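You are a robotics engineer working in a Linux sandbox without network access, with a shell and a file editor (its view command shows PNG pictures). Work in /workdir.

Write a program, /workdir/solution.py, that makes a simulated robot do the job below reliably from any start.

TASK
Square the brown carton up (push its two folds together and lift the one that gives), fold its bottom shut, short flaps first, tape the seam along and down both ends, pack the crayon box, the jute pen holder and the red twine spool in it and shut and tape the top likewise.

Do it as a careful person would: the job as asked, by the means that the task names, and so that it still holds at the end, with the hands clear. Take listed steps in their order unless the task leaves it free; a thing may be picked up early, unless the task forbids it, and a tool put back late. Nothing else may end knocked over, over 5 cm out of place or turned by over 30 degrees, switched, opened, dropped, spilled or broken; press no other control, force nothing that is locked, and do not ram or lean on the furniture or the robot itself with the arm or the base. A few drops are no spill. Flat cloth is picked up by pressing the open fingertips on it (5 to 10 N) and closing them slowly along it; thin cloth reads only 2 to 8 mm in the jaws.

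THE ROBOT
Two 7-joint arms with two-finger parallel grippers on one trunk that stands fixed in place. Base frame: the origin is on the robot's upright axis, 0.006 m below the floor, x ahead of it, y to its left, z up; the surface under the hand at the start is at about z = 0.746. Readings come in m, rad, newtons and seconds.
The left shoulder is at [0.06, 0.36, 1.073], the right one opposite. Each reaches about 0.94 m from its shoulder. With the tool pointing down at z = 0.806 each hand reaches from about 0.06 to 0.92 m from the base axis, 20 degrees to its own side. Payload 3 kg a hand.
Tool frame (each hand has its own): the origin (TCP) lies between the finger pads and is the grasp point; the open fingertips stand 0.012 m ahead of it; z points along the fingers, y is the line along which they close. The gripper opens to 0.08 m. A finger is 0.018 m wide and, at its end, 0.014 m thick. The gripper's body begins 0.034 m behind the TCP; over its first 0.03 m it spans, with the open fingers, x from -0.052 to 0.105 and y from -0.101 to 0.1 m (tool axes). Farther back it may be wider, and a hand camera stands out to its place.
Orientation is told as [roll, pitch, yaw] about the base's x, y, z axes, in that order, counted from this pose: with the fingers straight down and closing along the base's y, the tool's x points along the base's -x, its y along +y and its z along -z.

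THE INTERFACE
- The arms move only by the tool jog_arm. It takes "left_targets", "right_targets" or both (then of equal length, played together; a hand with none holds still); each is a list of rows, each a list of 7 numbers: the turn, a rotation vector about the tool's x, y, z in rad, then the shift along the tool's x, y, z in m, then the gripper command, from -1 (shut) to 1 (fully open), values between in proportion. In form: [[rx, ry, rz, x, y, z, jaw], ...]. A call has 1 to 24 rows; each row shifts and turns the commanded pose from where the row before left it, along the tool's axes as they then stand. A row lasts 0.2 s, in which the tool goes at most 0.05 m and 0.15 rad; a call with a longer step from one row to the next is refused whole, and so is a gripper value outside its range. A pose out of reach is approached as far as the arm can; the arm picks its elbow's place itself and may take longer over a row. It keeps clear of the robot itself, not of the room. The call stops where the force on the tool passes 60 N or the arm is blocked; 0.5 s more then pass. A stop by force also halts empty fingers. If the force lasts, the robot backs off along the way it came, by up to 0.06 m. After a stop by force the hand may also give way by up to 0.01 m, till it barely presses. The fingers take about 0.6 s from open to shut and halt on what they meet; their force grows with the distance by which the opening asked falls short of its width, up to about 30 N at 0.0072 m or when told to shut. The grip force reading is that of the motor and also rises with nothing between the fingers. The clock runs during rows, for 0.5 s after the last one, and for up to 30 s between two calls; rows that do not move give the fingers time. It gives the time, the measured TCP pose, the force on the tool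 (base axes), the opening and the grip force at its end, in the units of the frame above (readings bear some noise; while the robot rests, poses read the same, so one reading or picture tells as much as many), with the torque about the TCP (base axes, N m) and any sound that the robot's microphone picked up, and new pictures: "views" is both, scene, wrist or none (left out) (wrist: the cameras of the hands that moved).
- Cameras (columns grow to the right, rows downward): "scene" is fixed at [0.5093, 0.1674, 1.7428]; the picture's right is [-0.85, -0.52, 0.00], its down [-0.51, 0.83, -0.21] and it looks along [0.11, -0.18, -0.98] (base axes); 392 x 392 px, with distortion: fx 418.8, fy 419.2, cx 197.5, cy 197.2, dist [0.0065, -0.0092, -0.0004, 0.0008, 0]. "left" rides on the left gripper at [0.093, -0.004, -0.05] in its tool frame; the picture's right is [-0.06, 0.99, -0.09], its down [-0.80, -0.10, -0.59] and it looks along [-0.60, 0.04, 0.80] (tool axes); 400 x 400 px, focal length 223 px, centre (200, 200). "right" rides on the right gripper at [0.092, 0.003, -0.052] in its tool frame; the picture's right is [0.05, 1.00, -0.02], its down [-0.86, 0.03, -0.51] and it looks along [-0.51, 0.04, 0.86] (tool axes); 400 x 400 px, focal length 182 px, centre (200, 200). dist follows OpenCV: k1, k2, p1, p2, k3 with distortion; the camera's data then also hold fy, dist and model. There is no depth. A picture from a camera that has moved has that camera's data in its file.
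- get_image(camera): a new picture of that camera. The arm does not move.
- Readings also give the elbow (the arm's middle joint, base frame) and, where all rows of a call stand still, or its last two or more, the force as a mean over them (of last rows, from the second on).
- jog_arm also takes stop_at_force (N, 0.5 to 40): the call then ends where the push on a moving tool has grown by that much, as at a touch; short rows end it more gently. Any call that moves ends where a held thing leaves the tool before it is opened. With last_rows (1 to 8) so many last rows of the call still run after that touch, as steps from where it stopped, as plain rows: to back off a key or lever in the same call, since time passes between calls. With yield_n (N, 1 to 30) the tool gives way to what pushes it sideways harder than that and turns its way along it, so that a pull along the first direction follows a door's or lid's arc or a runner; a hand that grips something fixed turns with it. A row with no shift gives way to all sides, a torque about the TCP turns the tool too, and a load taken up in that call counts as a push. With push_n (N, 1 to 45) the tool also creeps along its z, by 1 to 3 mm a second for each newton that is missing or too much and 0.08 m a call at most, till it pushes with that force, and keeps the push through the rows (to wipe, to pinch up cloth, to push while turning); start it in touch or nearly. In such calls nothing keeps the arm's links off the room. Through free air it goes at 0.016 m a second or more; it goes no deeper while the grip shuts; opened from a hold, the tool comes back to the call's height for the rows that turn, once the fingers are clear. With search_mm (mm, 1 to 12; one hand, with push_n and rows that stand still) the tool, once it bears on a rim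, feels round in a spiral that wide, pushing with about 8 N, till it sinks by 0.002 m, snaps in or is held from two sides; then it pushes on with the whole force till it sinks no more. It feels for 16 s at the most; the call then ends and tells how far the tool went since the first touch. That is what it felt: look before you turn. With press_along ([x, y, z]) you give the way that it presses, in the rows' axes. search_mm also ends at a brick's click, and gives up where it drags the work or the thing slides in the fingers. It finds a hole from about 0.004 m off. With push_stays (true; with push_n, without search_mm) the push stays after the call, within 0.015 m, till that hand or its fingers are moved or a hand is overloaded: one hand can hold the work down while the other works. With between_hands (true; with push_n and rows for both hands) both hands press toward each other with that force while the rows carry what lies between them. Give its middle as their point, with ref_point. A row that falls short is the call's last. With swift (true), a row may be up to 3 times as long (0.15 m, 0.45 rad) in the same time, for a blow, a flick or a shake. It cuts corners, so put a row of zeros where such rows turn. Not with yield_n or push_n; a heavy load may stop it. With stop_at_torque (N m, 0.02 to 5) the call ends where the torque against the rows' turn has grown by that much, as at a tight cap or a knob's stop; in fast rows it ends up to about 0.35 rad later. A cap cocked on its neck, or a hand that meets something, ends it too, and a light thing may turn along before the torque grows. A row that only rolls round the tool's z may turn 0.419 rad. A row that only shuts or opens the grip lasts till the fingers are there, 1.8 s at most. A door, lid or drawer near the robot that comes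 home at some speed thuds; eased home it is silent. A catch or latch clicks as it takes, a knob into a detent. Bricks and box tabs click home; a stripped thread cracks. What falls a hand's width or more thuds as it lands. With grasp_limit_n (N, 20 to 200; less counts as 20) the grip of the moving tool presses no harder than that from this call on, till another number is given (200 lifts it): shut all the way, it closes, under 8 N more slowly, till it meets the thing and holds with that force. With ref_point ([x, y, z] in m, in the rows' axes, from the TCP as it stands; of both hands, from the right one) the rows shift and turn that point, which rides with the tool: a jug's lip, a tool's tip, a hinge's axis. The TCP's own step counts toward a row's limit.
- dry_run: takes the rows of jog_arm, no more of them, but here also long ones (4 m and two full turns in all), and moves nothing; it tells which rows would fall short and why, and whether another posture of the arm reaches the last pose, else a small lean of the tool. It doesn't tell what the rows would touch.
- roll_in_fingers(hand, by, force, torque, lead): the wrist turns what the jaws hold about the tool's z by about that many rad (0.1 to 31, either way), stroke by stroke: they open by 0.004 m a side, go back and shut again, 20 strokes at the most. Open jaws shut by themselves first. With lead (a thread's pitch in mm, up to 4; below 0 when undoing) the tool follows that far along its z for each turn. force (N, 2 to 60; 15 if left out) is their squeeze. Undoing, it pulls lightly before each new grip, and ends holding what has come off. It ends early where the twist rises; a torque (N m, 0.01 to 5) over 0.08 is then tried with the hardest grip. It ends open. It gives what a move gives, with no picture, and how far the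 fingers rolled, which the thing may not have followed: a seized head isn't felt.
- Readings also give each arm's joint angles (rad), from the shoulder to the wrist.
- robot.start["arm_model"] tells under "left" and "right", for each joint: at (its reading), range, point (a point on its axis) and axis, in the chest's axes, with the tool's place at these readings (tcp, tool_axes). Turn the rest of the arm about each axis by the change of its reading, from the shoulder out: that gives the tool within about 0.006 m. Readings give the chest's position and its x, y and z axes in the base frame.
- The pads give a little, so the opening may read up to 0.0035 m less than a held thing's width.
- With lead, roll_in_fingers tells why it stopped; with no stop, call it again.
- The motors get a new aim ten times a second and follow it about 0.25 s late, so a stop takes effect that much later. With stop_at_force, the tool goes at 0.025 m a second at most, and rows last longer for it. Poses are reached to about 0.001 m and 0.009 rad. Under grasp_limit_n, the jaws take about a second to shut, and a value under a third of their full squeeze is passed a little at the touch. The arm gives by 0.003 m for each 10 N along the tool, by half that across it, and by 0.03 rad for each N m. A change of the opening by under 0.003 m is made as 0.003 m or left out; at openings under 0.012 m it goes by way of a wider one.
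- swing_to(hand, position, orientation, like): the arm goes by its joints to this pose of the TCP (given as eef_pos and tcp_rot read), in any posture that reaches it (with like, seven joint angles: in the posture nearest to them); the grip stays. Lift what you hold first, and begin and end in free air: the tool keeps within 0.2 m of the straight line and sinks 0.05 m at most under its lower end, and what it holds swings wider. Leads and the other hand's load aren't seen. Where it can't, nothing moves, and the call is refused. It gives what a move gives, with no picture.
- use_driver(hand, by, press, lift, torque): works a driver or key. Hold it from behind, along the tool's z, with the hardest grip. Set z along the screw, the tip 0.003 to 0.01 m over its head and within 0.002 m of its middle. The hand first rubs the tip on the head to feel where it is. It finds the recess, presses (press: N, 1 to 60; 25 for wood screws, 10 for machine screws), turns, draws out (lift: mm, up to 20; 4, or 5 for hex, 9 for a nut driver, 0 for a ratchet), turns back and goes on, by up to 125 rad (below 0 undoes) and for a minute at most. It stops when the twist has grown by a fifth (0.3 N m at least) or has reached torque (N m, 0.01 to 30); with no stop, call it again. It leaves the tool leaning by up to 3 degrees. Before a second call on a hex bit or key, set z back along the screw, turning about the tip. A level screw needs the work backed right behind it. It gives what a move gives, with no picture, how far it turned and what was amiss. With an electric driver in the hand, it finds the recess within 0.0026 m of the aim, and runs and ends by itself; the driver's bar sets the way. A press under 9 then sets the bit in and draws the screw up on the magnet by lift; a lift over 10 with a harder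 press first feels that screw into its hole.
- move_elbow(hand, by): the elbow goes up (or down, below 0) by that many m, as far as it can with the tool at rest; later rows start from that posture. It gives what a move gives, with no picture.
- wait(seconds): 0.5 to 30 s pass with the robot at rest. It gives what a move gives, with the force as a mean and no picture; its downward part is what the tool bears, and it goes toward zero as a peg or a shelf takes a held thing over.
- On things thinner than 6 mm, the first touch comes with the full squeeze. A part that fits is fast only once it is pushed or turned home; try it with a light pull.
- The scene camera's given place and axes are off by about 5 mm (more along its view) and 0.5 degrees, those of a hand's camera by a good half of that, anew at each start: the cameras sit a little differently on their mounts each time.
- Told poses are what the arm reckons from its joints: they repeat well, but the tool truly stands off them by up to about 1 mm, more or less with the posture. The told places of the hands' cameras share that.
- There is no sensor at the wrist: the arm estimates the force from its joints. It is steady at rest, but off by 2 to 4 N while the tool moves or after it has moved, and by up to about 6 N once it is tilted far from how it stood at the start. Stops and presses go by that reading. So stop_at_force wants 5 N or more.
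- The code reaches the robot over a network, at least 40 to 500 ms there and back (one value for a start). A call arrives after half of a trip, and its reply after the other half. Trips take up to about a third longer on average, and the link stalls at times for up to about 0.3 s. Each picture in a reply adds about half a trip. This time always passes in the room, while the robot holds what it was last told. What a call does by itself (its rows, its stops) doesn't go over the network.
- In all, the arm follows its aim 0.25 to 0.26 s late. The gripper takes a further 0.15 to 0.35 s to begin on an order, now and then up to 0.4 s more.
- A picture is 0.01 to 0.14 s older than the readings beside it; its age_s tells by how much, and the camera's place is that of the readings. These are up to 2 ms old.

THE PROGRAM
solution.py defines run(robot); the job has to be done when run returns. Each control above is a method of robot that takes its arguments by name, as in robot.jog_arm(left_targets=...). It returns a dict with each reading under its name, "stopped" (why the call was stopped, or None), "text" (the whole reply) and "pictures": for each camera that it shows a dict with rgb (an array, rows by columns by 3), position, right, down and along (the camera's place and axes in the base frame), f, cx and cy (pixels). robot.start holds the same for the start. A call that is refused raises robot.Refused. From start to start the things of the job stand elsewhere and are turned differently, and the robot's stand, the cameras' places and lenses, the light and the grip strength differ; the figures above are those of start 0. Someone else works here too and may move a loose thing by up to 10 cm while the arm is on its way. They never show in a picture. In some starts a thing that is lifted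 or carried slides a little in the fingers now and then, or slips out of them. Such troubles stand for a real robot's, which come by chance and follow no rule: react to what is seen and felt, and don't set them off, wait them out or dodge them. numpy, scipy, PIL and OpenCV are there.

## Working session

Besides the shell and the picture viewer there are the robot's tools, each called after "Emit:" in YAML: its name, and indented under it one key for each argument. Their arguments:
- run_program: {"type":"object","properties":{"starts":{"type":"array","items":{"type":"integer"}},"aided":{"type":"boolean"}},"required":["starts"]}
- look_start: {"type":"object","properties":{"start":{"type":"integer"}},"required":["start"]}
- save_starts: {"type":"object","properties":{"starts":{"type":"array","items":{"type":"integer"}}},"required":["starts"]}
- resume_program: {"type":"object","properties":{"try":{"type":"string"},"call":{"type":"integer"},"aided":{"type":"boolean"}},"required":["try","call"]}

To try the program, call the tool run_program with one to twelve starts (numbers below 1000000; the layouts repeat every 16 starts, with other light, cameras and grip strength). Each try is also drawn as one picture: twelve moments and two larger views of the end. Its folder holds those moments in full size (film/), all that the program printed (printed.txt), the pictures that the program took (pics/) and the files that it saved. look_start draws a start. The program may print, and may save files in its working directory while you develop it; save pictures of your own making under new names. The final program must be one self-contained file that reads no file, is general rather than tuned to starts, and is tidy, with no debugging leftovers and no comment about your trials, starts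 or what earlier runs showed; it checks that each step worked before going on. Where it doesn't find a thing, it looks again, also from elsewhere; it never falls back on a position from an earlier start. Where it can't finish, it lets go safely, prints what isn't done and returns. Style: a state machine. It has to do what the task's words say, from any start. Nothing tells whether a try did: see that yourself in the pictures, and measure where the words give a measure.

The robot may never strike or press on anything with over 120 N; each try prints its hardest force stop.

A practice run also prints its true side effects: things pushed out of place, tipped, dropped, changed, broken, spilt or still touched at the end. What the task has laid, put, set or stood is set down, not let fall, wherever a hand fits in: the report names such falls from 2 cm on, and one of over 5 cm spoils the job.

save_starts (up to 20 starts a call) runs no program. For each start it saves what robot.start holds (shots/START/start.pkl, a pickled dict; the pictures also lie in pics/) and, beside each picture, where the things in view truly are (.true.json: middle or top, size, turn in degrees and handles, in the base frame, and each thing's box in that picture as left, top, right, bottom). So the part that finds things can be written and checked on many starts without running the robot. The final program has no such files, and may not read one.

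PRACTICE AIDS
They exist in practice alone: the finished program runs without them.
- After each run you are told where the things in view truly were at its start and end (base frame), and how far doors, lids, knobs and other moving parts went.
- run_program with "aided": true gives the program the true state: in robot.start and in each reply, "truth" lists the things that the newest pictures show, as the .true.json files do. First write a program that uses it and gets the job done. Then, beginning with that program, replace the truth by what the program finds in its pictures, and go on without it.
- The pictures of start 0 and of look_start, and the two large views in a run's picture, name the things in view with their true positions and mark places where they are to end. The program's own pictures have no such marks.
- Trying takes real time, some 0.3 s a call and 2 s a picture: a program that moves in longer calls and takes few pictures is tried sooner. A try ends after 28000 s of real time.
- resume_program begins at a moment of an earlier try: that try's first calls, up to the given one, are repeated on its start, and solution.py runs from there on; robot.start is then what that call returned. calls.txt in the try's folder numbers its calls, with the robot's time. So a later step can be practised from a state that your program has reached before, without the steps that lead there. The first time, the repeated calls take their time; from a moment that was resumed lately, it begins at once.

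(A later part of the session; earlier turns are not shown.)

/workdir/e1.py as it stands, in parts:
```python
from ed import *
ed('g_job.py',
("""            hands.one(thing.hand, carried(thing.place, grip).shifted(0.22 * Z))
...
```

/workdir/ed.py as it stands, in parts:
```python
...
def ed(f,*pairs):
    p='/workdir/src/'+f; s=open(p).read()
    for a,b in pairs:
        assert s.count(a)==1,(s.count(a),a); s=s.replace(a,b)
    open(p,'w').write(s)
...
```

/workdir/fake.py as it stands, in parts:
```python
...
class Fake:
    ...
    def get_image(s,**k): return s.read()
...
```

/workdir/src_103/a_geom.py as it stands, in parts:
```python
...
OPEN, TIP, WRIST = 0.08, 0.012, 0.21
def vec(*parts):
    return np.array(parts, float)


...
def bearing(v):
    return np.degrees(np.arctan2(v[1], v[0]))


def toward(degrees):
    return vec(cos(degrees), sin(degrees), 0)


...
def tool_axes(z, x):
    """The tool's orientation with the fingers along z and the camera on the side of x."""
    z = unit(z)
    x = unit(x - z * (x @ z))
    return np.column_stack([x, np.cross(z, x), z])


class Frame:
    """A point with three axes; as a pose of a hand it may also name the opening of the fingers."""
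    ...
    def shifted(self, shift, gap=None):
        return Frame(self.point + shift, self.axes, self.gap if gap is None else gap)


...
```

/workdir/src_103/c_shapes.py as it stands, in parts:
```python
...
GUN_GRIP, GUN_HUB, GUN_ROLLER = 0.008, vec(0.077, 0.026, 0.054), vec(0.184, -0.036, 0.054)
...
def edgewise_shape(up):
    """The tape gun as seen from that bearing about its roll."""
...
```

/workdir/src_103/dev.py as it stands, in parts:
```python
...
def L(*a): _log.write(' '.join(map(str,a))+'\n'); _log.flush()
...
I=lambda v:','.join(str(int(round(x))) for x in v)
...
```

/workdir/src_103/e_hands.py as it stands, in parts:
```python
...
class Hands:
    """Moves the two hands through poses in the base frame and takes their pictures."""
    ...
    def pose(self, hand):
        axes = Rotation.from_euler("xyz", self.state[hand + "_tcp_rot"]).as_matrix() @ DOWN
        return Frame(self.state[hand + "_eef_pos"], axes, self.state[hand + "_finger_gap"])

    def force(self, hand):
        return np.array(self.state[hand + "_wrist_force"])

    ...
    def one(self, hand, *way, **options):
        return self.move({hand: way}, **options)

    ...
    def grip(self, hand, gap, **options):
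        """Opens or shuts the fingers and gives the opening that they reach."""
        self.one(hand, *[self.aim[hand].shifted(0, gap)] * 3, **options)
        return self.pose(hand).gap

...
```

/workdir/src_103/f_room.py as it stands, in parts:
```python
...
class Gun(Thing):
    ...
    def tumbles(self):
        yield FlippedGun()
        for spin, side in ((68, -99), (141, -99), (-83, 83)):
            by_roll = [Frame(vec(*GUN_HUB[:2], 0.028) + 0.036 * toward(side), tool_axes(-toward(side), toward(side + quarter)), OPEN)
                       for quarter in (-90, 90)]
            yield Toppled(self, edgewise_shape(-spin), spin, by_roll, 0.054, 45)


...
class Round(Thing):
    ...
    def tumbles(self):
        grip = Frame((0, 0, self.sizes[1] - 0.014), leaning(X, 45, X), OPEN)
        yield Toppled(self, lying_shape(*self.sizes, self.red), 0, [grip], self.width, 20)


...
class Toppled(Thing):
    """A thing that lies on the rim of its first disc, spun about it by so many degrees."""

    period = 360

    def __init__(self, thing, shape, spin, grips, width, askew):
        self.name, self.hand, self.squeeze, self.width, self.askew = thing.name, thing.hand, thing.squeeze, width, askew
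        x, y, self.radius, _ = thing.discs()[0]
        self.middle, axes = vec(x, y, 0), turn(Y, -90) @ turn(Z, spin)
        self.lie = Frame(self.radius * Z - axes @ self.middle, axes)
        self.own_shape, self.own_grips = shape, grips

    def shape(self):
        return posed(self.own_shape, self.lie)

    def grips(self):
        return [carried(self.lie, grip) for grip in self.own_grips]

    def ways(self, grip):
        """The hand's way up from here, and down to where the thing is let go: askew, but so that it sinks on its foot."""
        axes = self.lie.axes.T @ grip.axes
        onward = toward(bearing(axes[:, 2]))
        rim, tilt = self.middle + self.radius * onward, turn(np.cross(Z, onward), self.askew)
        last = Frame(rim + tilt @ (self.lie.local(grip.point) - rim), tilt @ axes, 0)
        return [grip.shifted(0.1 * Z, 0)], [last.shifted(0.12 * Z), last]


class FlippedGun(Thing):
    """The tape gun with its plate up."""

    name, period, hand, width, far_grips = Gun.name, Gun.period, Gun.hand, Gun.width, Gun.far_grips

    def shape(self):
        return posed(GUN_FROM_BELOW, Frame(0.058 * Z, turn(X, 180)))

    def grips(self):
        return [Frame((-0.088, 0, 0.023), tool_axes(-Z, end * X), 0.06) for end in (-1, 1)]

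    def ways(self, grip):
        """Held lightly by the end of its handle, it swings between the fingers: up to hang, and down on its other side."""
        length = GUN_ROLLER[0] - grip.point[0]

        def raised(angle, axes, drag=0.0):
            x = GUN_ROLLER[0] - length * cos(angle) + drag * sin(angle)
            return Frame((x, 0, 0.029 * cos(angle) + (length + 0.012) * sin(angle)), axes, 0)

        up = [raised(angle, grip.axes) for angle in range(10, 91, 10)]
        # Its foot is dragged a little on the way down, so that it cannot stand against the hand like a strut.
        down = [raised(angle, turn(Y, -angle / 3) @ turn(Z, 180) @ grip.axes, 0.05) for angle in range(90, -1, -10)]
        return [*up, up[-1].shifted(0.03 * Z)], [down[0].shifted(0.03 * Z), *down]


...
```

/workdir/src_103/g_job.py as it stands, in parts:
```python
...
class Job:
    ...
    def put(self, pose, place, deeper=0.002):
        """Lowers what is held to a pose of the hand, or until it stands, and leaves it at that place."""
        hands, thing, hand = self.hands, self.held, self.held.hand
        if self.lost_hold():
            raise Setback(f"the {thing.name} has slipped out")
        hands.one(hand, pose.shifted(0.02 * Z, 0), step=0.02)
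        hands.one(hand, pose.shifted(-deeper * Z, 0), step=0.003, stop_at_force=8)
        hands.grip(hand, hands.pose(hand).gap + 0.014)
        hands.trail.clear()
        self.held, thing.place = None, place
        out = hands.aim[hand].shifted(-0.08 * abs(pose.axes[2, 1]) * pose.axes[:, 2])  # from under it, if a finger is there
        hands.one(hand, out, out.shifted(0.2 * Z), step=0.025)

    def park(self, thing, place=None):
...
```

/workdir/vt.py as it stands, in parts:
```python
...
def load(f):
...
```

View /workdir/v/a.png

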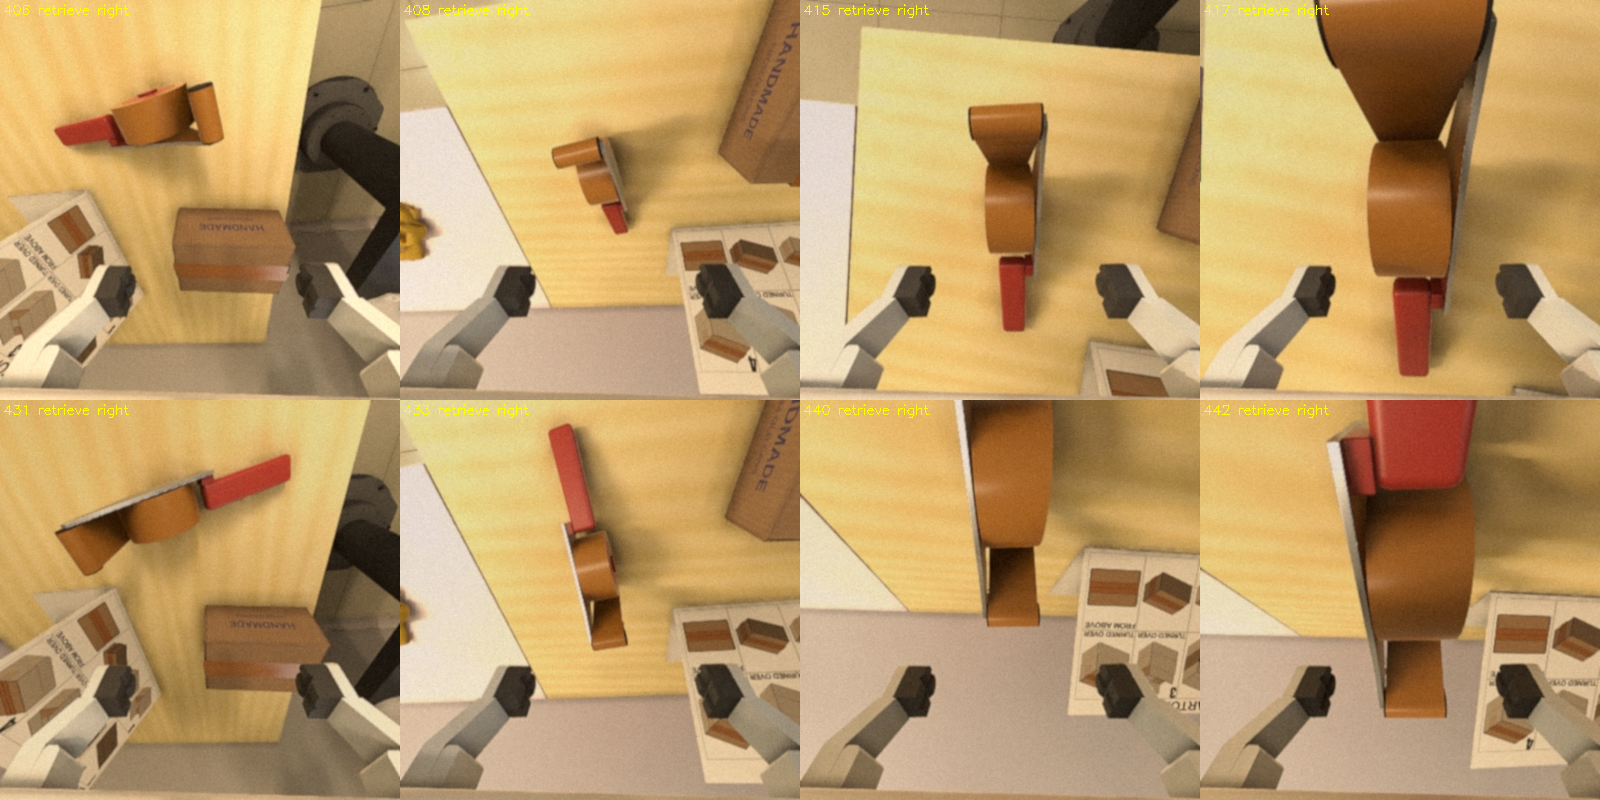

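```bash
cd /workdir && cat build.py; cat > x_rel.py <<'E'
def run(robot):
    h=Hands(robot); ims=[]
    def shot(tag):
        r=robot.get_image(camera='scene'); r2=robot.get_image(camera='right')
        ims.append(np.vstack([cv2.resize(r['pictures']['scene']['rgb'],(400,400)),r2['pictures']['right']['rgb']]))
        t=r.get('truth') or []
        if isinstance(t,dict): t=t['things']
        L(tag,I(h.pose('right').point*1000),h.pose('right').gap,h.force('right'),[(np.round(x['centre'],3),x.get('yaw'),x.get('tilt')) for x in t if 'gun' in x['name']])
    shot('held')
    h.grip('right',h.pose('right').gap+0.014); shot('open')
    p=h.aim['right']
    for d in (0.02,0.04,0.057):
        h.one('right',p.shifted(-d*p.axes[:,2]),step=0.025); shot(d)
    h.one('right',h.aim['right'].shifted(0.05*Z),step=0.025); shot('up')
    cv2.imwrite('seq.png',np.hstack(ims)[:,:,::-1])
E
python3 build.py x=x_rel.py
```

```text
"""build.py final | build.py [stop=a,b] [from=runs/X/sNNN_state.pkl]"""
import sys,glob,base64,zlib,os
o=dict(a.split('=') if '=' in a else (a,1) for a in sys.argv[1:])
s=''.join(open(f).read() for f in sorted(glob.glob('/workdir/src/?_*.py')))
if 'final' not in o:
    r=None
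    if 'from' in o: f=glob.glob(o['from'])[0]; r=(int(os.path.basename(f)[1:4]),base64.b64encode(zlib.compress(open(f,'rb').read())).decode()); print(f)
    s+=open('/workdir/src/dev.py').read()+f"RESUME={r!r}\nSTOP={str(o.get('stop','')).split(',')!r}\n"
if 'x' in o: s+=open(o['x']).read()
open('/workdir/solution.py','w').write(s); compile(s,'solution.py','exec')
```

Emit:
resume_program:
  try: "103_start107"
  call: 426
  aided: true

```text
start 107: the program ran to its end; ended at 967 s after 17 calls; force stops 0; side effects: none; picture: runs/104_start107/film.png
truly, at the start (base frame, m): brown carton middle [0.604, 0.11, 0.74], turned -91.0 degrees; crayon box middle [0.735, 0.303, 0.75], turned -153.0 degrees; brown carton inside top [0.557, 0.11, 0.817], turned -91.0 degrees; jute pen holder middle [0.598, 0.411, 0.771], turned 32.0 degrees; red twine spool middle [0.477, 0.39, 0.76], turned 40.0 degrees; brown carton left bottom flap middle [0.517, 0.146, 0.747], turned to 0.0 degrees (shut 90.0, open 0.0); brown carton front bottom flap middle [0.513, 0.11, 0.74], turned to 0.0 degrees (shut 90.0, open 0.0); brown carton left wall middle [0.604, 0.145, 0.747], turned to 2.0 degrees (shut 90.0, open 0.0); brown carton back bottom flap middle [0.511, -0.039, 0.75], turned to 0.0 degrees (shut 90.0, open 0.0); brown carton right bottom flap middle [0.515, -0.075, 0.743], turned to -0.0 degrees (shut 90.0, open 0.0); brown carton back wall middle [0.603, -0.04, 0.75], turned to 178.0 degrees (shut 90.0, open 0.0); brown carton right wall middle [0.602, -0.076, 0.743], turned to 2.0 degrees (shut 90.0, open 0.0); brown carton left top flap middle [0.692, 0.144, 0.747], turned to 0.0 degrees (shut 90.0, open 0.0); brown carton front top flap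 middle [0.695, 0.109, 0.74], turned to 0.0 degrees (shut 90.0, open 0.0)
truly, at the end (base frame, m): brown carton middle [0.568, 0.071, 0.794], turned -4.0 degrees; crayon box middle [0.566, -0.002, 0.753], turned -94.0 degrees; brown carton inside top [0.563, -0.006, 0.746], turned -4.0 degrees; jute pen holder middle [0.564, -0.036, 0.797], turned 9.0 degrees; red twine spool middle [0.568, 0.03, 0.786], turned 33.0 degrees; red tape gun middle [0.715, -0.364, 0.768], turned -22.0 degrees; brown carton back wall middle [0.565, -0.083, 0.794], turned to 92.6 degrees (shut 90.0, open 0.0); brown carton back top flap middle [0.567, -0.045, 0.847], turned to 90.3 degrees (shut 90.0, open 0.0); brown carton right top flap middle [0.64, -0.012, 0.841], turned to 93.1 degrees (shut 90.0, open 0.0); brown carton right wall middle [0.678, -0.013, 0.794], turned to 87.4 degrees (shut 90.0, open 0.0); brown carton left top flap middle [0.493, 0.0, 0.842], turned to 90.9 degrees (shut 90.0, open 0.0); brown carton back bottom flap middle [0.567, -0.045, 0.74], turned to 90.0 degrees (shut 90.0, open 0.0); brown carton front top flap middle [0.565, 0.033, 0.847], turned to 90.4 degrees (shut 90.0, open 0.0); brown carton left wall middle [0.455, 0.001, 0.794], turned to 87.4 degrees (shut 90.0, open 0.0)
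truly, parts that move: brown carton left bottom flap turns from 90 (shut) to 0 (open) degrees: 0 at the start, 0 to 172 on the way, 89.7 at the end; brown carton front bottom flap turns from 90 (shut) to 0 (open) degrees: 0 at the start, 0 to 90.4 on the way, 90 at the end; brown carton left wall turns from 90 (shut) to 0 (open) degrees: 2 at the start, 2 to 100.6 on the way, 87.4 at the end; brown carton back bottom flap turns from 90 (shut) to 0 (open) degrees: 0 at the start, -0.1 to 90.3 on the way, 90 at the end; brown carton right bottom flap turns from 90 (shut) to 0 (open) degrees: -0 at the start, -0 to 167.3 on the way, 89.7 at the end; brown carton back wall turns from 90 (shut) to 0 (open) degrees: 178 at the start, 79.4 to 178 on the way, 92.6 at the end; brown carton right wall turns from 90 (shut) to 0 (open) degrees: 2 at the start, 2 to 100.6 on the way, 87.4 at the end; brown carton left top flap turns from 90 (shut) to 0 (open) degrees: 0 at the start, 0 to 169.9 on the way, 90.9 at the end
```

```bash
cd /workdir && cat runs/104_start107/log.txt; python3 -c "
import cv2; a=cv2.imread('runs/104_start107/seq.png'); cv2.imwrite('v/a.png',cv2.resize(a,None,fx=.75,fy=.75,interpolation=cv2.INTER_AREA))"
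```

```text
held 734,-309,822 0.0538 [ 1.5  1.1 -6.3] [(array([ 0.703, -0.29 ,  0.806]), 8.0, 45)]
open 734,-309,823 0.0663 [ 0.6  0.9 -2.6] [(array([ 0.694, -0.299,  0.793]), 23.0, 47)]
0.02 734,-323,837 0.0683 [ 2.4  0.2 -2.3] [(array([ 0.704, -0.303,  0.792]), 5.0, 59)]
0.04 735,-337,851 0.0683 [ 1.  -0.3 -1. ] [(array([ 0.704, -0.306,  0.792]), 4.0, 56)]
0.057 734,-348,863 0.0683 [ 2.8 -0.4 -3.5] [(array([ 0.715, -0.364,  0.768]), -22.0, 0)]
up 734,-349,913 0.0683 [ 1.5  0.2 -3.1] [(array([ 0.715, -0.364,  0.768]), -22.0, 0)]
```

View /workdir/v/a.png

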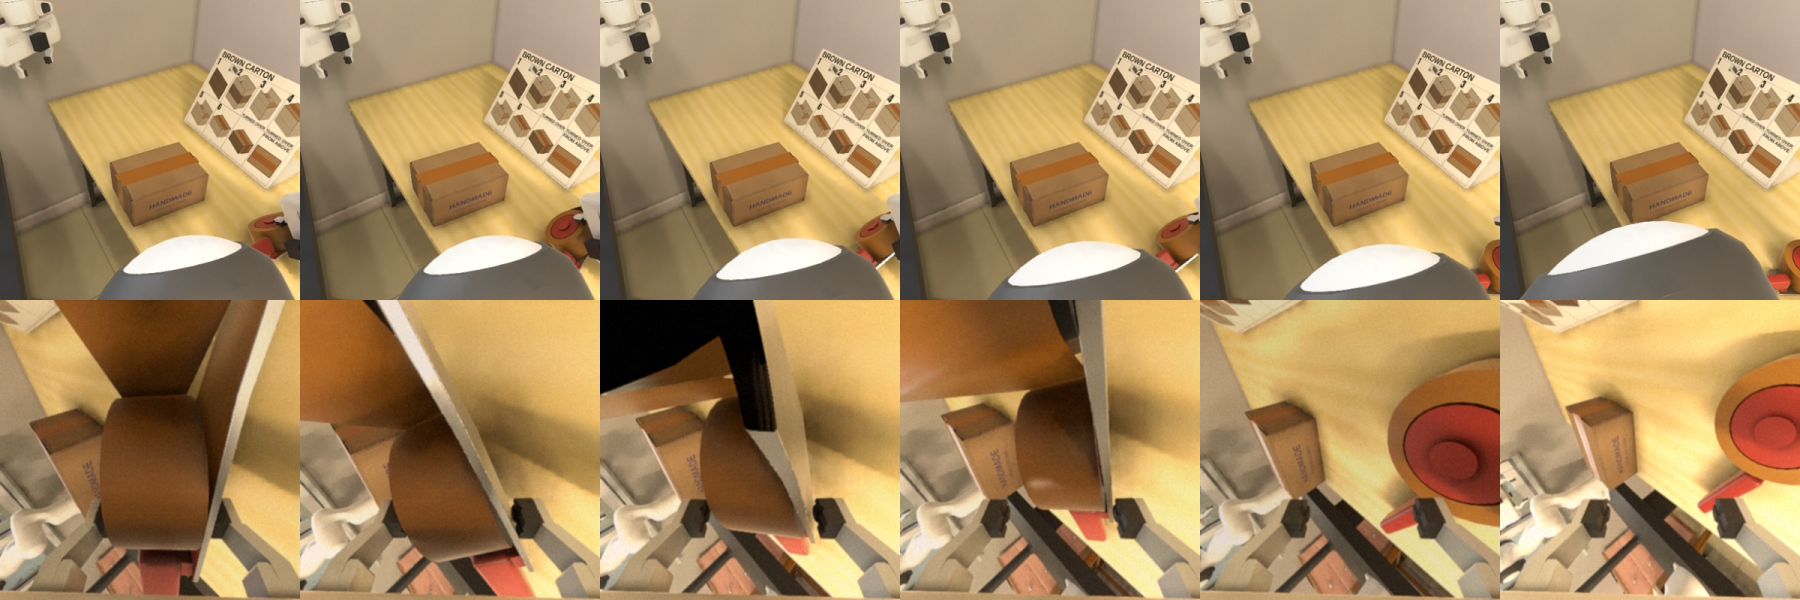

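```bash
cd /workdir && cat src/b_vision.py
```

```text
class View:
    """One picture with its camera, and the maps that shapes are matched against."""

    def __init__(self, picture, tool=None, mount_error=(0, 0, 0)):
        self.origin = np.float32(picture["position"])
        self.axes = np.float32([picture["right"], picture["down"], picture["along"]])
        self.focal = np.float32([picture["f"], picture.get("fy") or picture["f"]])
        self.centre = np.float32([picture["cx"], picture["cy"]]) - 0.5
        self.dist = picture.get("dist")
        self.rgb = rgb = cv2.GaussianBlur(np.float32(picture["rgb"]), (0, 0), 0.8)
        gx, gy = (cv2.Scharr(np.log(rgb + 20), -1, *order) / 32 for order in ((1, 0), (0, 1)))
        slope = np.sqrt((gx * gx + gy * gy).sum(2)) + 1e-6
        busy = slope / (slope + 0.08)
        redness = (rgb[..., 0] - rgb[..., 1]) / (rgb[..., 0] + rgb[..., 1] + 10)
        maps = np.dstack([(gy * gy - gx * gx).sum(2) / slope ** 2 * busy, -2 * (gx * gy).sum(2) / slope ** 2 * busy,
                          np.clip((redness - 0.3) / 0.12, 0, 1), busy])
        self.free, self.maps = np.ones(slope.shape, np.float32), {0: maps}
        if tool is not None:
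            self.origin += tool.axes @ mount_error
            self.hide_hand(tool)

    def hide(self, corners):
        """Leaves out the part of the picture that a body with these corners takes up."""
        cv2.fillConvexPoly(self.free, cv2.convexHull(np.int32(self.pixels(corners))), 0)
        self.maps = {0: self.maps[0] * self.free[..., None]}

    def hide_hand(self, tool):
        parts = [[(x, side * (tool.gap / 2 + y), z) for x in (-0.011, 0.011)
                  for y, z in ((-0.002, 0.013), (0.016, 0.013), (0.028, -0.04), (0.002, -0.04))] for side in (-1, 1)]
        parts.append([(0.022, y, z) for y in (-0.1, 0.1) for z in (-0.033, -0.08)])
        for corners in parts:
            self.hide(tool.world(corners))

    def pixels(self, points):
        local = (np.float32(points) - self.origin) @ self.axes.T
        depth = np.maximum(local[..., 2], 0.01)
        x, y = local[..., 0] / depth, local[..., 1] / depth
        if self.dist is not None:
            k1, k2, p1, p2, k3 = np.float32(self.dist)
            r = np.minimum(x * x + y * y, 1)
            gain = 1 + r * (k1 + r * (k2 + r * k3))
            x, y = x * gain + 2 * p1 * x * y + p2 * (r + 2 * x * x), y * gain + p1 * (r + 2 * y * y) + 2 * p2 * x * y
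        return np.stack([x, y], -1) * self.focal + self.centre

    @staticmethod
    def sample(image, pixels):
        rows = np.clip(pixels, -9, 9999).reshape(-1, pixels.shape[-2], 2)
        return cv2.remap(image, rows, None, cv2.INTER_LINEAR).reshape(pixels.shape[:-1] + image.shape[2:])

    def red_share(self):
        return self.maps[0][..., 2].mean()

    def blurred(self, blur):
        if blur not in self.maps:
            gain = np.hypot(1, blur / 1.5)
            self.maps[blur] = cv2.GaussianBlur(self.maps[0], (0, 0), blur) * np.float32([gain, gain, 1, 1])
        return self.maps[blur]

    def response(self, points, lines, tints, blur=0):
        """For each probe: how well the picture bears it out, and whether it is in view."""
        pixels = self.pixels(points)
        step = self.pixels(points + 0.002 * lines) - pixels
        dx, dy = step[..., 0], step[..., 1]
        seen = self.sample(self.blurred(blur), pixels)
        edge = (seen[..., 0] * (dx * dx - dy * dy) + seen[..., 1] * 2 * dx * dy) / (dx * dx + dy * dy + 1e-3)
        return edge + (seen[..., 2:] * tints).sum(-1), self.sample(self.free, pixels)


# A shape is an array of probes: a point, the direction of an edge there, and weights for redness and for texture.

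def edges(corners, spacing, closed=False):
    corners = np.array(corners, float)
    probes = []
    for a, b in zip(corners, np.roll(corners, -1, 0) if closed else corners[1:]):
        count = max(1, round(np.linalg.norm(b - a) / spacing))
        part = np.zeros((count, 8))
        part[:, :3] = a + (b - a) * (np.arange(count)[:, None] + 0.5) / count
        part[:, 3:6] = unit(b - a)
        probes.append(part)
    return np.vstack(probes)


def circle(centre, radius, count):
    angles = np.arange(count) * 360 / count
    probes = np.zeros((count, 8))
    probes[:, :3] = centre
    probes[:, :2] += radius * np.column_stack([cos(angles), sin(angles)])
    probes[:, 3:5] = np.column_stack([-sin(angles), cos(angles)])
    return probes


def oblong(x0, x1, y0, y1, z, spacing):
    return edges([(x0, y0, z), (x1, y0, z), (x1, y1, z), (x0, y1, z)], spacing, closed=True)


def tinted(probes, red=0.0, busy=0.0):
    probes[:, 3:] = (0, 0, 0, red, busy)
    return probes


def posed(probes, frame):
    return np.hstack([frame.world(probes[:, :3]), probes[:, 3:6] @ frame.axes.T, probes[:, 6:]])


def match(views, shape, place, blur=0, shifts=np.zeros((1, 3))):
    """The mean response to a shape (or a list of them, one a view) at a place, for each of the shifts."""
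    total = weight = 0
    for view, probes in zip(views, shape if isinstance(shape, list) else [shape] * len(views)):
        if len(probes):
            points = np.float32(place.world(probes[:, :3]) + shifts[:, None])
            borne, seen = view.response(points, np.float32(probes[:, 3:6] @ place.axes.T), probes[:, 6:], blur)
            total, weight = total + borne.sum(-1), weight + 0.75 * seen.sum(-1) + 0.25 * len(probes)
    return np.zeros(len(shifts)) + total / (weight + 1)


def square_grid(half_x, half_y, step):
    xs, ys = (np.arange(-round(half / step), round(half / step) + 1) * step for half in (half_x, half_y))
    return np.array([(x, y, 0) for x in xs for y in ys])


def scan(views, shape, around, shifts, yaws, blur, count=1):
    """The best few places, well apart, among the given shifts and turns of a place."""
    shifts = shifts @ around.axes.T
    scores = np.array([match(views, shape, around.moved(yaw=yaw), blur, shifts) for yaw in yaws])
    found = []
    for _ in range(count):
        i, j = np.unravel_index(scores.argmax(), scores.shape)
        found.append((scores[i, j], Place(around.point + shifts[j], around.yaw + yaws[i])))
        scores[max(0, i - 1):i + 2, np.linalg.norm(shifts - shifts[j], axis=1) < 0.025] = -9
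    return found


def search(views, shape, around, shifts, step, yaw_span=0, yaw_step=1, seeds=12):
    """Coarse-to-fine search; gives (score, place) pairs, the best first."""
    pixel = np.mean([np.linalg.norm(view.origin - around.point) / view.focal[0] for view in views])
    blur = lambda size: round(0.5 * size / pixel)
    yaws = np.arange(-round(yaw_span / yaw_step), round(yaw_span / yaw_step) + 1) * yaw_step
    found = scan(views, shape, around, shifts, yaws, blur(step), seeds)
    while step > 0.0008:
        step, yaw_step = step / 2, yaw_step / 2
        yaws = np.arange(-2, 3) * yaw_step if yaw_span else [0]
        found = [scan(views, shape, place, square_grid(2 * step, 2 * step, step), yaws, blur(step))[0]
                 for _, place in found]
        found = sorted(found, key=lambda pair: -pair[0])[:max(3, len(found) * 2 // 3)]
    return found


def polish(views, build, place, sizes, slack):
    """Refines a place together with the sizes that `build` takes, each within about its slack."""
    steps = np.r_[0.002, 0.002, 2, slack]

    def cost(change):
        x, y, yaw, *grown = change * steps
        return 0.01 * change[3:] @ change[3:] - match(views, build(*np.add(sizes, grown)), place.moved(x, y, yaw=yaw))[0]

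    fits = [minimize(cost, np.zeros(len(steps)), method="Nelder-Mead", options=dict(
        initial_simplex=np.eye(len(steps) + 1, len(steps), -1) * reach, xatol=0.05, fatol=0.001)) for reach in (1, -1)]
    x, y, yaw, *grown = min(fits, key=lambda fit: fit.fun).x * steps
    return place.moved(x, y, yaw=yaw), np.add(sizes, grown)
```

```bash
cd /workdir && python3 - <<'E'
from ed import *
ed('f_room.py',
('''            by_roll = [Frame(vec(*GUN_HUB[:2], 0.028) + 0.036 * toward(side), tool_axes(-toward(side), toward(side + quarter)), OPEN)
                       for quarter in (-90, 90)]
            yield Toppled(self, edgewise_shape(-spin), spin, by_roll, 0.054, 45)
''','''            yield ToppledGun(self, spin, side)
'''),
("[grip], self.width, 20)","[grip], self.width)"),
('''    period = 360

    def __init__(self, thing, shape, spin, grips, width, askew):
        self.name, self.hand, self.squeeze, self.width, self.askew = thing.name, thing.hand, thing.squeeze, width, askew
''','''    period, askew = 360, 20

    def __init__(self, thing, shape, spin, grips, width):
        self.name, self.hand, self.squeeze, self.width = thing.name, thing.hand, thing.squeeze, width
'''),
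('''class FlippedGun(Thing):''','''class ToppledGun(Toppled):
    """The tape gun on its edge. It is taken by its roll, from the side with that bearing."""

    sure, askew = 0.22, 45

    def __init__(self, gun, spin, side):
        grips = [Frame(vec(*GUN_HUB[:2], 0.028) + 0.036 * toward(side), tool_axes(-toward(side), toward(side + quarter)), OPEN)
                 for quarter in (-90, 90)]
        super().__init__(gun, edgewise_shape(-spin), spin, grips, 0.054)


class FlippedGun(Thing):'''))
ed('g_job.py',
('''        out = hands.aim[hand].shifted(-0.08 * abs(pose.axes[2, 1]) * pose.axes[:, 2])  # from under it, if a finger is there
        hands.one(hand, out, out.shifted(0.2 * Z), step=0.025)
''','''        if abs(pose.axes[2, 1]) > 0.3:  # a finger is under it
            hands.one(hand, hands.aim[hand].shifted(-0.08 * pose.axes[:, 2]), step=0.008)
        hands.one(hand, hands.aim[hand].shifted(0.2 * Z), step=0.025)
'''))
E
python3 build.py from=runs/103_start107/s403_retrieve.pkl
```

```text
runs/103_start107/s403_retrieve.pkl
```

Emit:
resume_program:
  try: "103_start107"
  call: 403

```text
start 107: the program ran to its end; ended at 1031 s after 64 calls; force stops 0; side effects: none; picture: runs/105_start107/film.png
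truly, at the start (base frame, m): brown carton middle [0.604, 0.11, 0.74], turned -91.0 degrees; crayon box middle [0.735, 0.303, 0.75], turned -153.0 degrees; brown carton inside top [0.557, 0.11, 0.817], turned -91.0 degrees; jute pen holder middle [0.598, 0.411, 0.771], turned 32.0 degrees; red twine spool middle [0.477, 0.39, 0.76], turned 40.0 degrees; brown carton left bottom flap middle [0.517, 0.146, 0.747], turned to 0.0 degrees (shut 90.0, open 0.0); brown carton front bottom flap middle [0.513, 0.11, 0.74], turned to 0.0 degrees (shut 90.0, open 0.0); brown carton left wall middle [0.604, 0.145, 0.747], turned to 2.0 degrees (shut 90.0, open 0.0); brown carton back bottom flap middle [0.511, -0.039, 0.75], turned to 0.0 degrees (shut 90.0, open 0.0); brown carton right bottom flap middle [0.515, -0.075, 0.743], turned to -0.0 degrees (shut 90.0, open 0.0); brown carton back wall middle [0.603, -0.04, 0.75], turned to 178.0 degrees (shut 90.0, open 0.0); brown carton right wall middle [0.602, -0.076, 0.743], turned to 2.0 degrees (shut 90.0, open 0.0); brown carton left top flap middle [0.692, 0.144, 0.747], turned to 0.0 degrees (shut 90.0, open 0.0); brown carton front top flap middle [0.695, 0.109, 0.74], turned to 0.0 degrees (shut 90.0, open 0.0)
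truly, at the end (base frame, m): brown carton middle [0.568, 0.071, 0.794], turned -4.0 degrees; red tape gun middle [0.701, -0.278, 0.768], turned 60.0 degrees; brown carton back wall middle [0.565, -0.083, 0.794], turned to 92.6 degrees (shut 90.0, open 0.0); brown carton back top flap middle [0.567, -0.045, 0.847], turned to 90.3 degrees (shut 90.0, open 0.0); brown carton right top flap middle [0.64, -0.012, 0.841], turned to 93.1 degrees (shut 90.0, open 0.0); brown carton right wall middle [0.678, -0.013, 0.794], turned to 87.4 degrees (shut 90.0, open 0.0); brown carton left top flap middle [0.493, 0.0, 0.842], turned to 90.9 degrees (shut 90.0, open 0.0); brown carton front top flap middle [0.565, 0.033, 0.847], turned to 90.4 degrees (shut 90.0, open 0.0); brown carton left wall middle [0.455, 0.001, 0.794], turned to 87.4 degrees (shut 90.0, open 0.0)
truly, parts that move: brown carton left bottom flap turns from 90 (shut) to 0 (open) degrees: 0 at the start, 0 to 172 on the way, 89.7 at the end; brown carton front bottom flap turns from 90 (shut) to 0 (open) degrees: 0 at the start, 0 to 90.4 on the way, 90 at the end; brown carton left wall turns from 90 (shut) to 0 (open) degrees: 2 at the start, 2 to 100.6 on the way, 87.4 at the end; brown carton back bottom flap turns from 90 (shut) to 0 (open) degrees: 0 at the start, -0.1 to 90.3 on the way, 90 at the end; brown carton right bottom flap turns from 90 (shut) to 0 (open) degrees: -0 at the start, -0 to 167.3 on the way, 89.7 at the end; brown carton back wall turns from 90 (shut) to 0 (open) degrees: 178 at the start, 79.4 to 178 on the way, 92.6 at the end; brown carton right wall turns from 90 (shut) to 0 (open) degrees: 2 at the start, 2 to 100.6 on the way, 87.4 at the end; brown carton left top flap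 turns from 90 (shut) to 0 (open) degrees: 0 at the start, 0 to 169.9 on the way, 90.9 at the end
```

```bash
cd /workdir && bash sm.sh 1; python3 tv.py 103_start107 0,1,2,3 1 | tail -1; cat tv.py; cat src/d_carton.py
```

```text
# 105_start107 parks 1 [452: 33 37,37 21,20] snaps 0
    467 !! Done.
import sys,glob,pickle,cv2,re,numpy as np
from mont import mont
ims=[];ls=[]
for d in sorted(sum((glob.glob(f'runs/{r}*') for r in sys.argv[1].split(',')),[])):
    for n in re.findall(r'> (\d+) tape_contrast',open(d+'/log.txt').read()):
        for k in map(int,sys.argv[2].split(',')):
            s,cam,p,t,T=pickle.load(open(f'{d}/p{int(n)-k:03d}.pkl','rb')); im=np.uint8(p['rgb'])[40:360,40:360,::-1]
            ims.append(np.uint8(255*(im/255)**.7)); ls.append(f'{d[5:]} {n}')
mont(ims,'v/a.png',4,float(sys.argv[3]) if len(sys.argv)>3 else 1.2,ls)
HALF_LENGTH, HALF_WIDTH, FLAP, BOARD = 0.112, 0.077, 0.076, 0.0035
SHORT_HINGE, LONG_HINGE = 0.049, 0.053
WALLS = [(X, HALF_LENGTH, HALF_WIDTH, SHORT_HINGE), (-X, HALF_LENGTH, HALF_WIDTH, SHORT_HINGE),
         (Y, HALF_WIDTH, HALF_LENGTH, LONG_HINGE), (-Y, HALF_WIDTH, HALF_LENGTH, LONG_HINGE)]
SHORT, LONG = slice(0, 2), slice(2, 4)

# How the carton may stand: the way of its seam, and the way that the end which is being worked on faces.
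STANCES = {"lying": (Y, -X), "across": (Y, Z), "along": (X, Z), "on end": (-Z, X)}


@dataclass
class Carton:
    """The opened carton. Flap angles are in degrees, 0 straight and 90 shut, in the order of WALLS."""

    place: Place
    stance: str
    flaps: tuple = (0, 0, 0, 0)
    upright: bool = False
    skew: float = 0.0
    shut: bool = False

    @property
    def middle(self):
        if self.stance in ("lying", "on end"):
            return BOARD / 2 + (HALF_WIDTH if self.stance == "lying" else HALF_LENGTH)
        return LONG_HINGE + (BOARD / 2 if self.upright else FLAP)

    @property
    def top(self):
        return self.middle + LONG_HINGE + BOARD / 2

    @property
    def side(self):
        return "top" if self.upright else "bottom"

    @property
    def short_level(self):
        return 72 < min(self.flaps[SHORT]) < 120

    def panels(self):
        """The corners of the four flaps and then of the four walls, in the frame of the place."""
        flaps, walls = [], []
        for (normal, reach, half, hinge), angle in zip(WALLS, self.flaps):
            side, crease = np.cross(Z, normal), normal * (reach + 0.001) + Z * hinge
            tip = crease + FLAP * (Z * cos(angle) - normal * sin(angle))
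            foot = crease - Z * (hinge + LONG_HINGE + (0 if self.upright else FLAP))
            for group, end, span in ((flaps, tip, side * (half - 0.002)), (walls, foot, side * (half + 0.001))):
                group.append([crease - span, end - span, end + span, crease + span])
        seam, end = STANCES[self.stance]
        corners = np.array(flaps + walls) @ tool_axes(end, seam).T + Z * self.middle
        across = np.cross(end, seam)
        return corners + (corners @ across)[..., None] * (across * (cos(self.skew) - 1) + seam * sin(self.skew))

    def distance(self, points):
        """How far points are from the nearest wall or flap."""
        panels = self.panels()
        offsets = self.place.local(points)[..., None, :] - panels[:, 0]
        for side in (panels[:, 1] - panels[:, 0], panels[:, 3] - panels[:, 0]):
            offsets -= side * np.clip((offsets * side).sum(-1) / (side * side).sum(-1), 0, 1)[..., None]
        return np.linalg.norm(offsets, axis=-1).min(-1)

    def hull(self):
        return self.place.world(self.panels().reshape(-1, 3))

    def catches(self, point):
        """Whether what falls at this point goes into the carton, maybe down a spread flap."""
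        return self.upright and (np.abs(self.place.local(point)[:2]) < (HALF_LENGTH, HALF_WIDTH + 0.06)).all()

    def shape(self, views, only=range(8), spacing=0.015):
        """For each view, the edges that it can see."""
        panels = self.panels()
        probes = np.vstack([edges(panels[i], spacing, closed=i >= 4 and abs(self.flaps[i - 4]) > 25) for i in only])
        base, u, v = panels[:, 0], panels[:, 1] - panels[:, 0], panels[:, 3] - panels[:, 0]
        inverse = np.linalg.inv(np.stack([u, v, np.cross(u, v)], 1))
        start = (probes[None, :, :3] - base[:, None]) @ inverse
        shapes = []
        for view in views:
            rays = self.place.local(view.origin) - probes[:, :3]
            rays = (rays / np.linalg.norm(rays, axis=1, keepdims=True)) @ inverse
            length = -start[..., 2:] / (rays[..., 2:] + 1e-9)
            inside = (np.abs((start + rays * length)[..., :2] - 0.5) < 0.52).all(-1)
            shapes.append(probes[~(inside & (length[..., 0] > 0.008)).any(0)])
        return shapes

    def tape_contrast(self, views):
        """How much more orange the seam's line is than the board beside it, from down one end to down the other."""
        line = [(vec(x, 0, self.top), Z) for x in np.linspace(-0.1, 0.1, 11)]
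        line += [(vec(end * (HALF_LENGTH + 0.002), 0, self.top - down), end * X) for end in (-1, 1) for down in (0.018, 0.032)]
        across = np.outer((-0.008, 0.008, -0.045, 0.045), Y)
        contrast = np.zeros((len(line), len(views)))
        for (i, (point, normal)), (j, view) in product(enumerate(line), enumerate(views)):
            if unit(self.place.local(view.origin) - point) @ normal > 0.2:
                red, _, blue = view.sample(view.rgb, view.pixels(self.place.world(point + across))).T
                orange = np.log(np.maximum(red - blue, 0) + 10)
                contrast[i, j] = orange[:2].min() - orange[2:].mean()
        return contrast.max(1)

    def with_flap(self, index, angle):
        return replace(self, flaps=tuple(angle if i == index else old for i, old in enumerate(self.flaps)))

    def fitted(self, views):
        """The carton in this stance as the views show it, and how well they do."""
        near = square_grid(0.12, 0.12, 0.012)
        carton = replace(self, place=search(views, self.shape(views), self.place, near, 0.012, 42, 6)[0][1])
        for _ in range(2):
            if carton.stance == "lying":
                carton = max((replace(carton, skew=skew) for skew in range(-74, 76, 2)),
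                             key=lambda c: match(views, c.shape(views), c.place, 1)[0])
            elif carton.stance != "on end":
                for i in () if carton.shut else (2, 3, 0, 1):
                    carton = max((carton.with_flap(i, angle) for angle in (range(-30, 166, 3) if i < 2 else range(-99, 106, 3))),
                                 key=lambda c: match(views, c.shape(views, [i], 0.008), c.place, 1)[0]
                                 + 0.08 * (abs(c.flaps[i] - self.flaps[i]) < 25))
                carton = max((replace(carton, skew=skew, place=carton.place.moved(yaw=yaw))
                              for skew in range(-8, 9) for yaw in np.arange(-3, 3.1, 0.75)),
                             key=lambda c: match(views, c.shape(views), c.place)[0])
            score, place = search(views, carton.shape(views), carton.place, square_grid(0.02, 0.02, 0.004),
                                  0.004, 6, 2, seeds=3)[0]
            carton = replace(carton, place=place)
        return score, carton

Traceback (most recent call last):
  File "/workdir/tv.py", line 7, in <module>
    s,cam,p,t,T=pickle.load(open(f'{d}/p{int(n)-k:03d}.pkl','rb')); im=np.uint8(p['rgb'])[40:360,40:360,::-1]
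                            ~~~~^^^^^^^^^^^^^^^^^^^^^^^^^^^^^^^^^
FileNotFoundError: [Errno 2] No such file or directory: 'runs/103_start107/p186.pkl'
```

View /workdir/runs/105_start107/film.png

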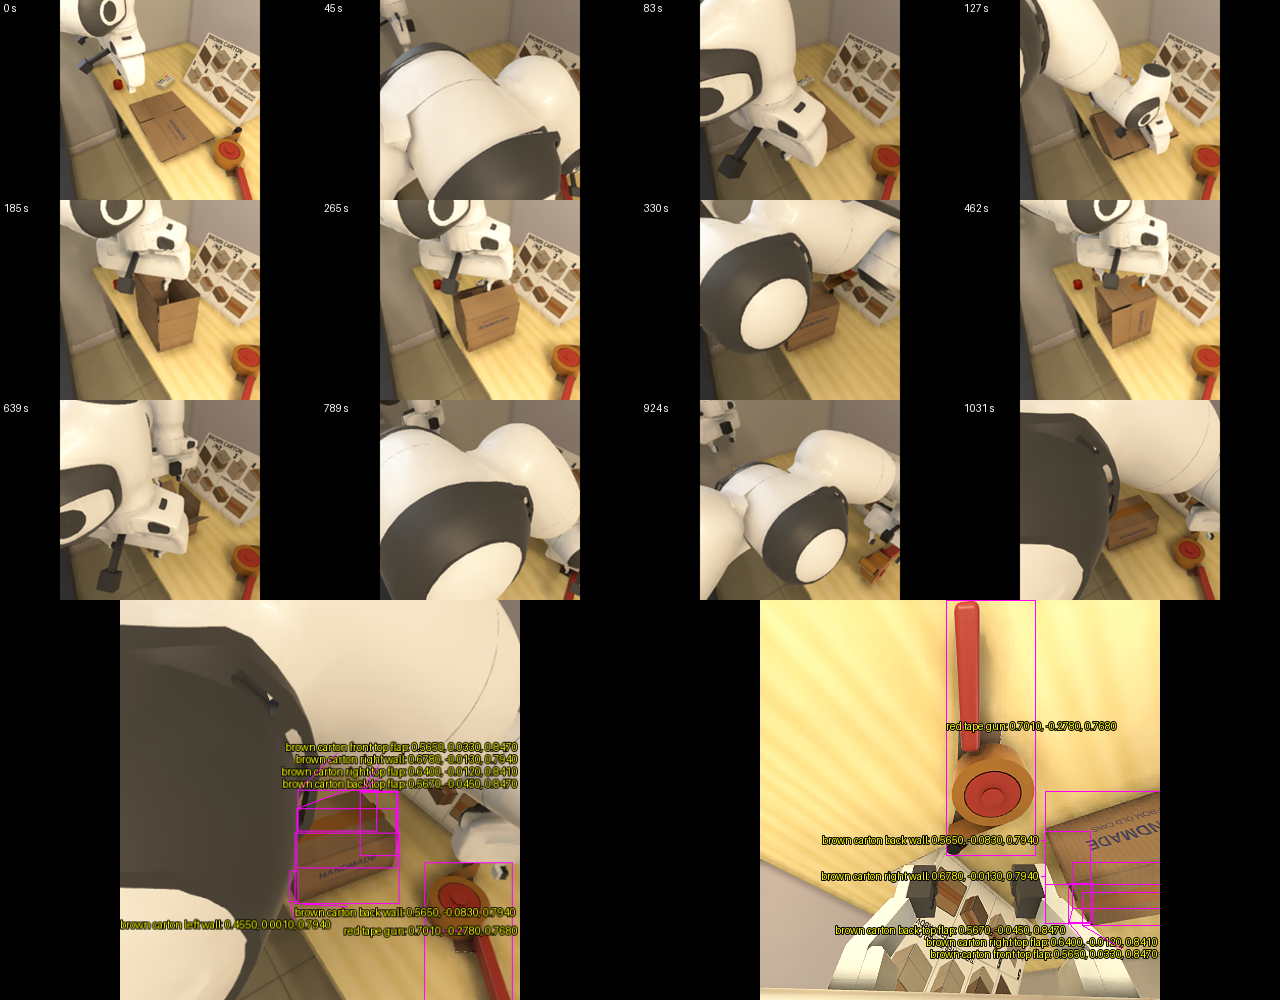

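```bash
cd /workdir && python3 - <<'E'
import cv2,numpy as np,pickle,glob
a=cv2.imread('runs/104_start107/seq.png')[:400,1600:2000]
z=cv2.resize(a[170:320,130:300],(680,600),interpolation=cv2.INTER_CUBIC)
ims=[z]
for n in (478,479):
    s,cam,p,t,T=pickle.load(open(f'runs/103_start107/p{n}.pkl','rb'))
    im=np.uint8(255*(np.uint8(p['rgb'])[:,:,::-1]/255)**.75)
    ims.append(cv2.resize(im,(600,600),interpolation=cv2.INTER_CUBIC))
cv2.imwrite('v/a.png',np.hstack(ims))
E
```

```text
(no output)
```

View /workdir/v/a.png

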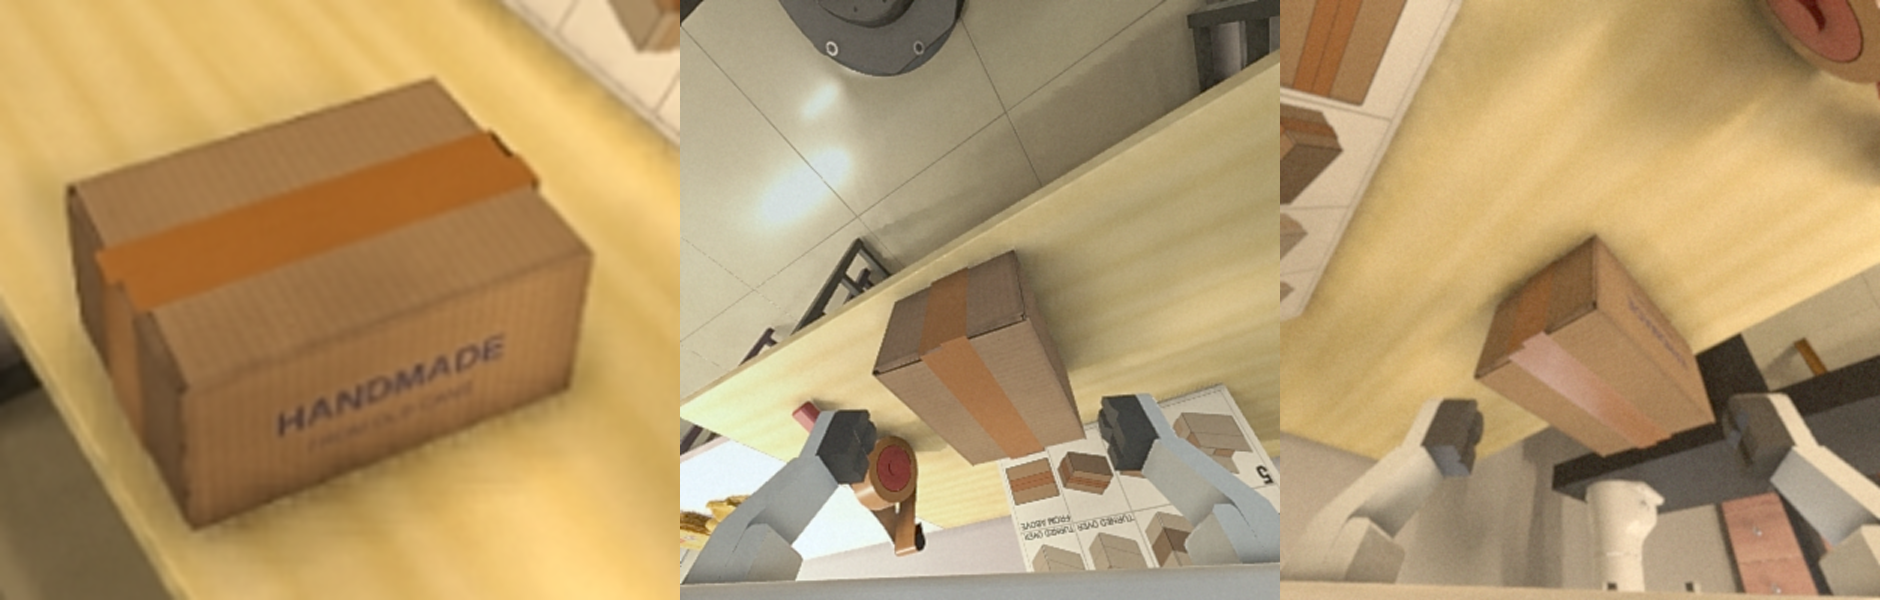

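```bash
cd /workdir && python3 build.py
```

```text
(no output)
```

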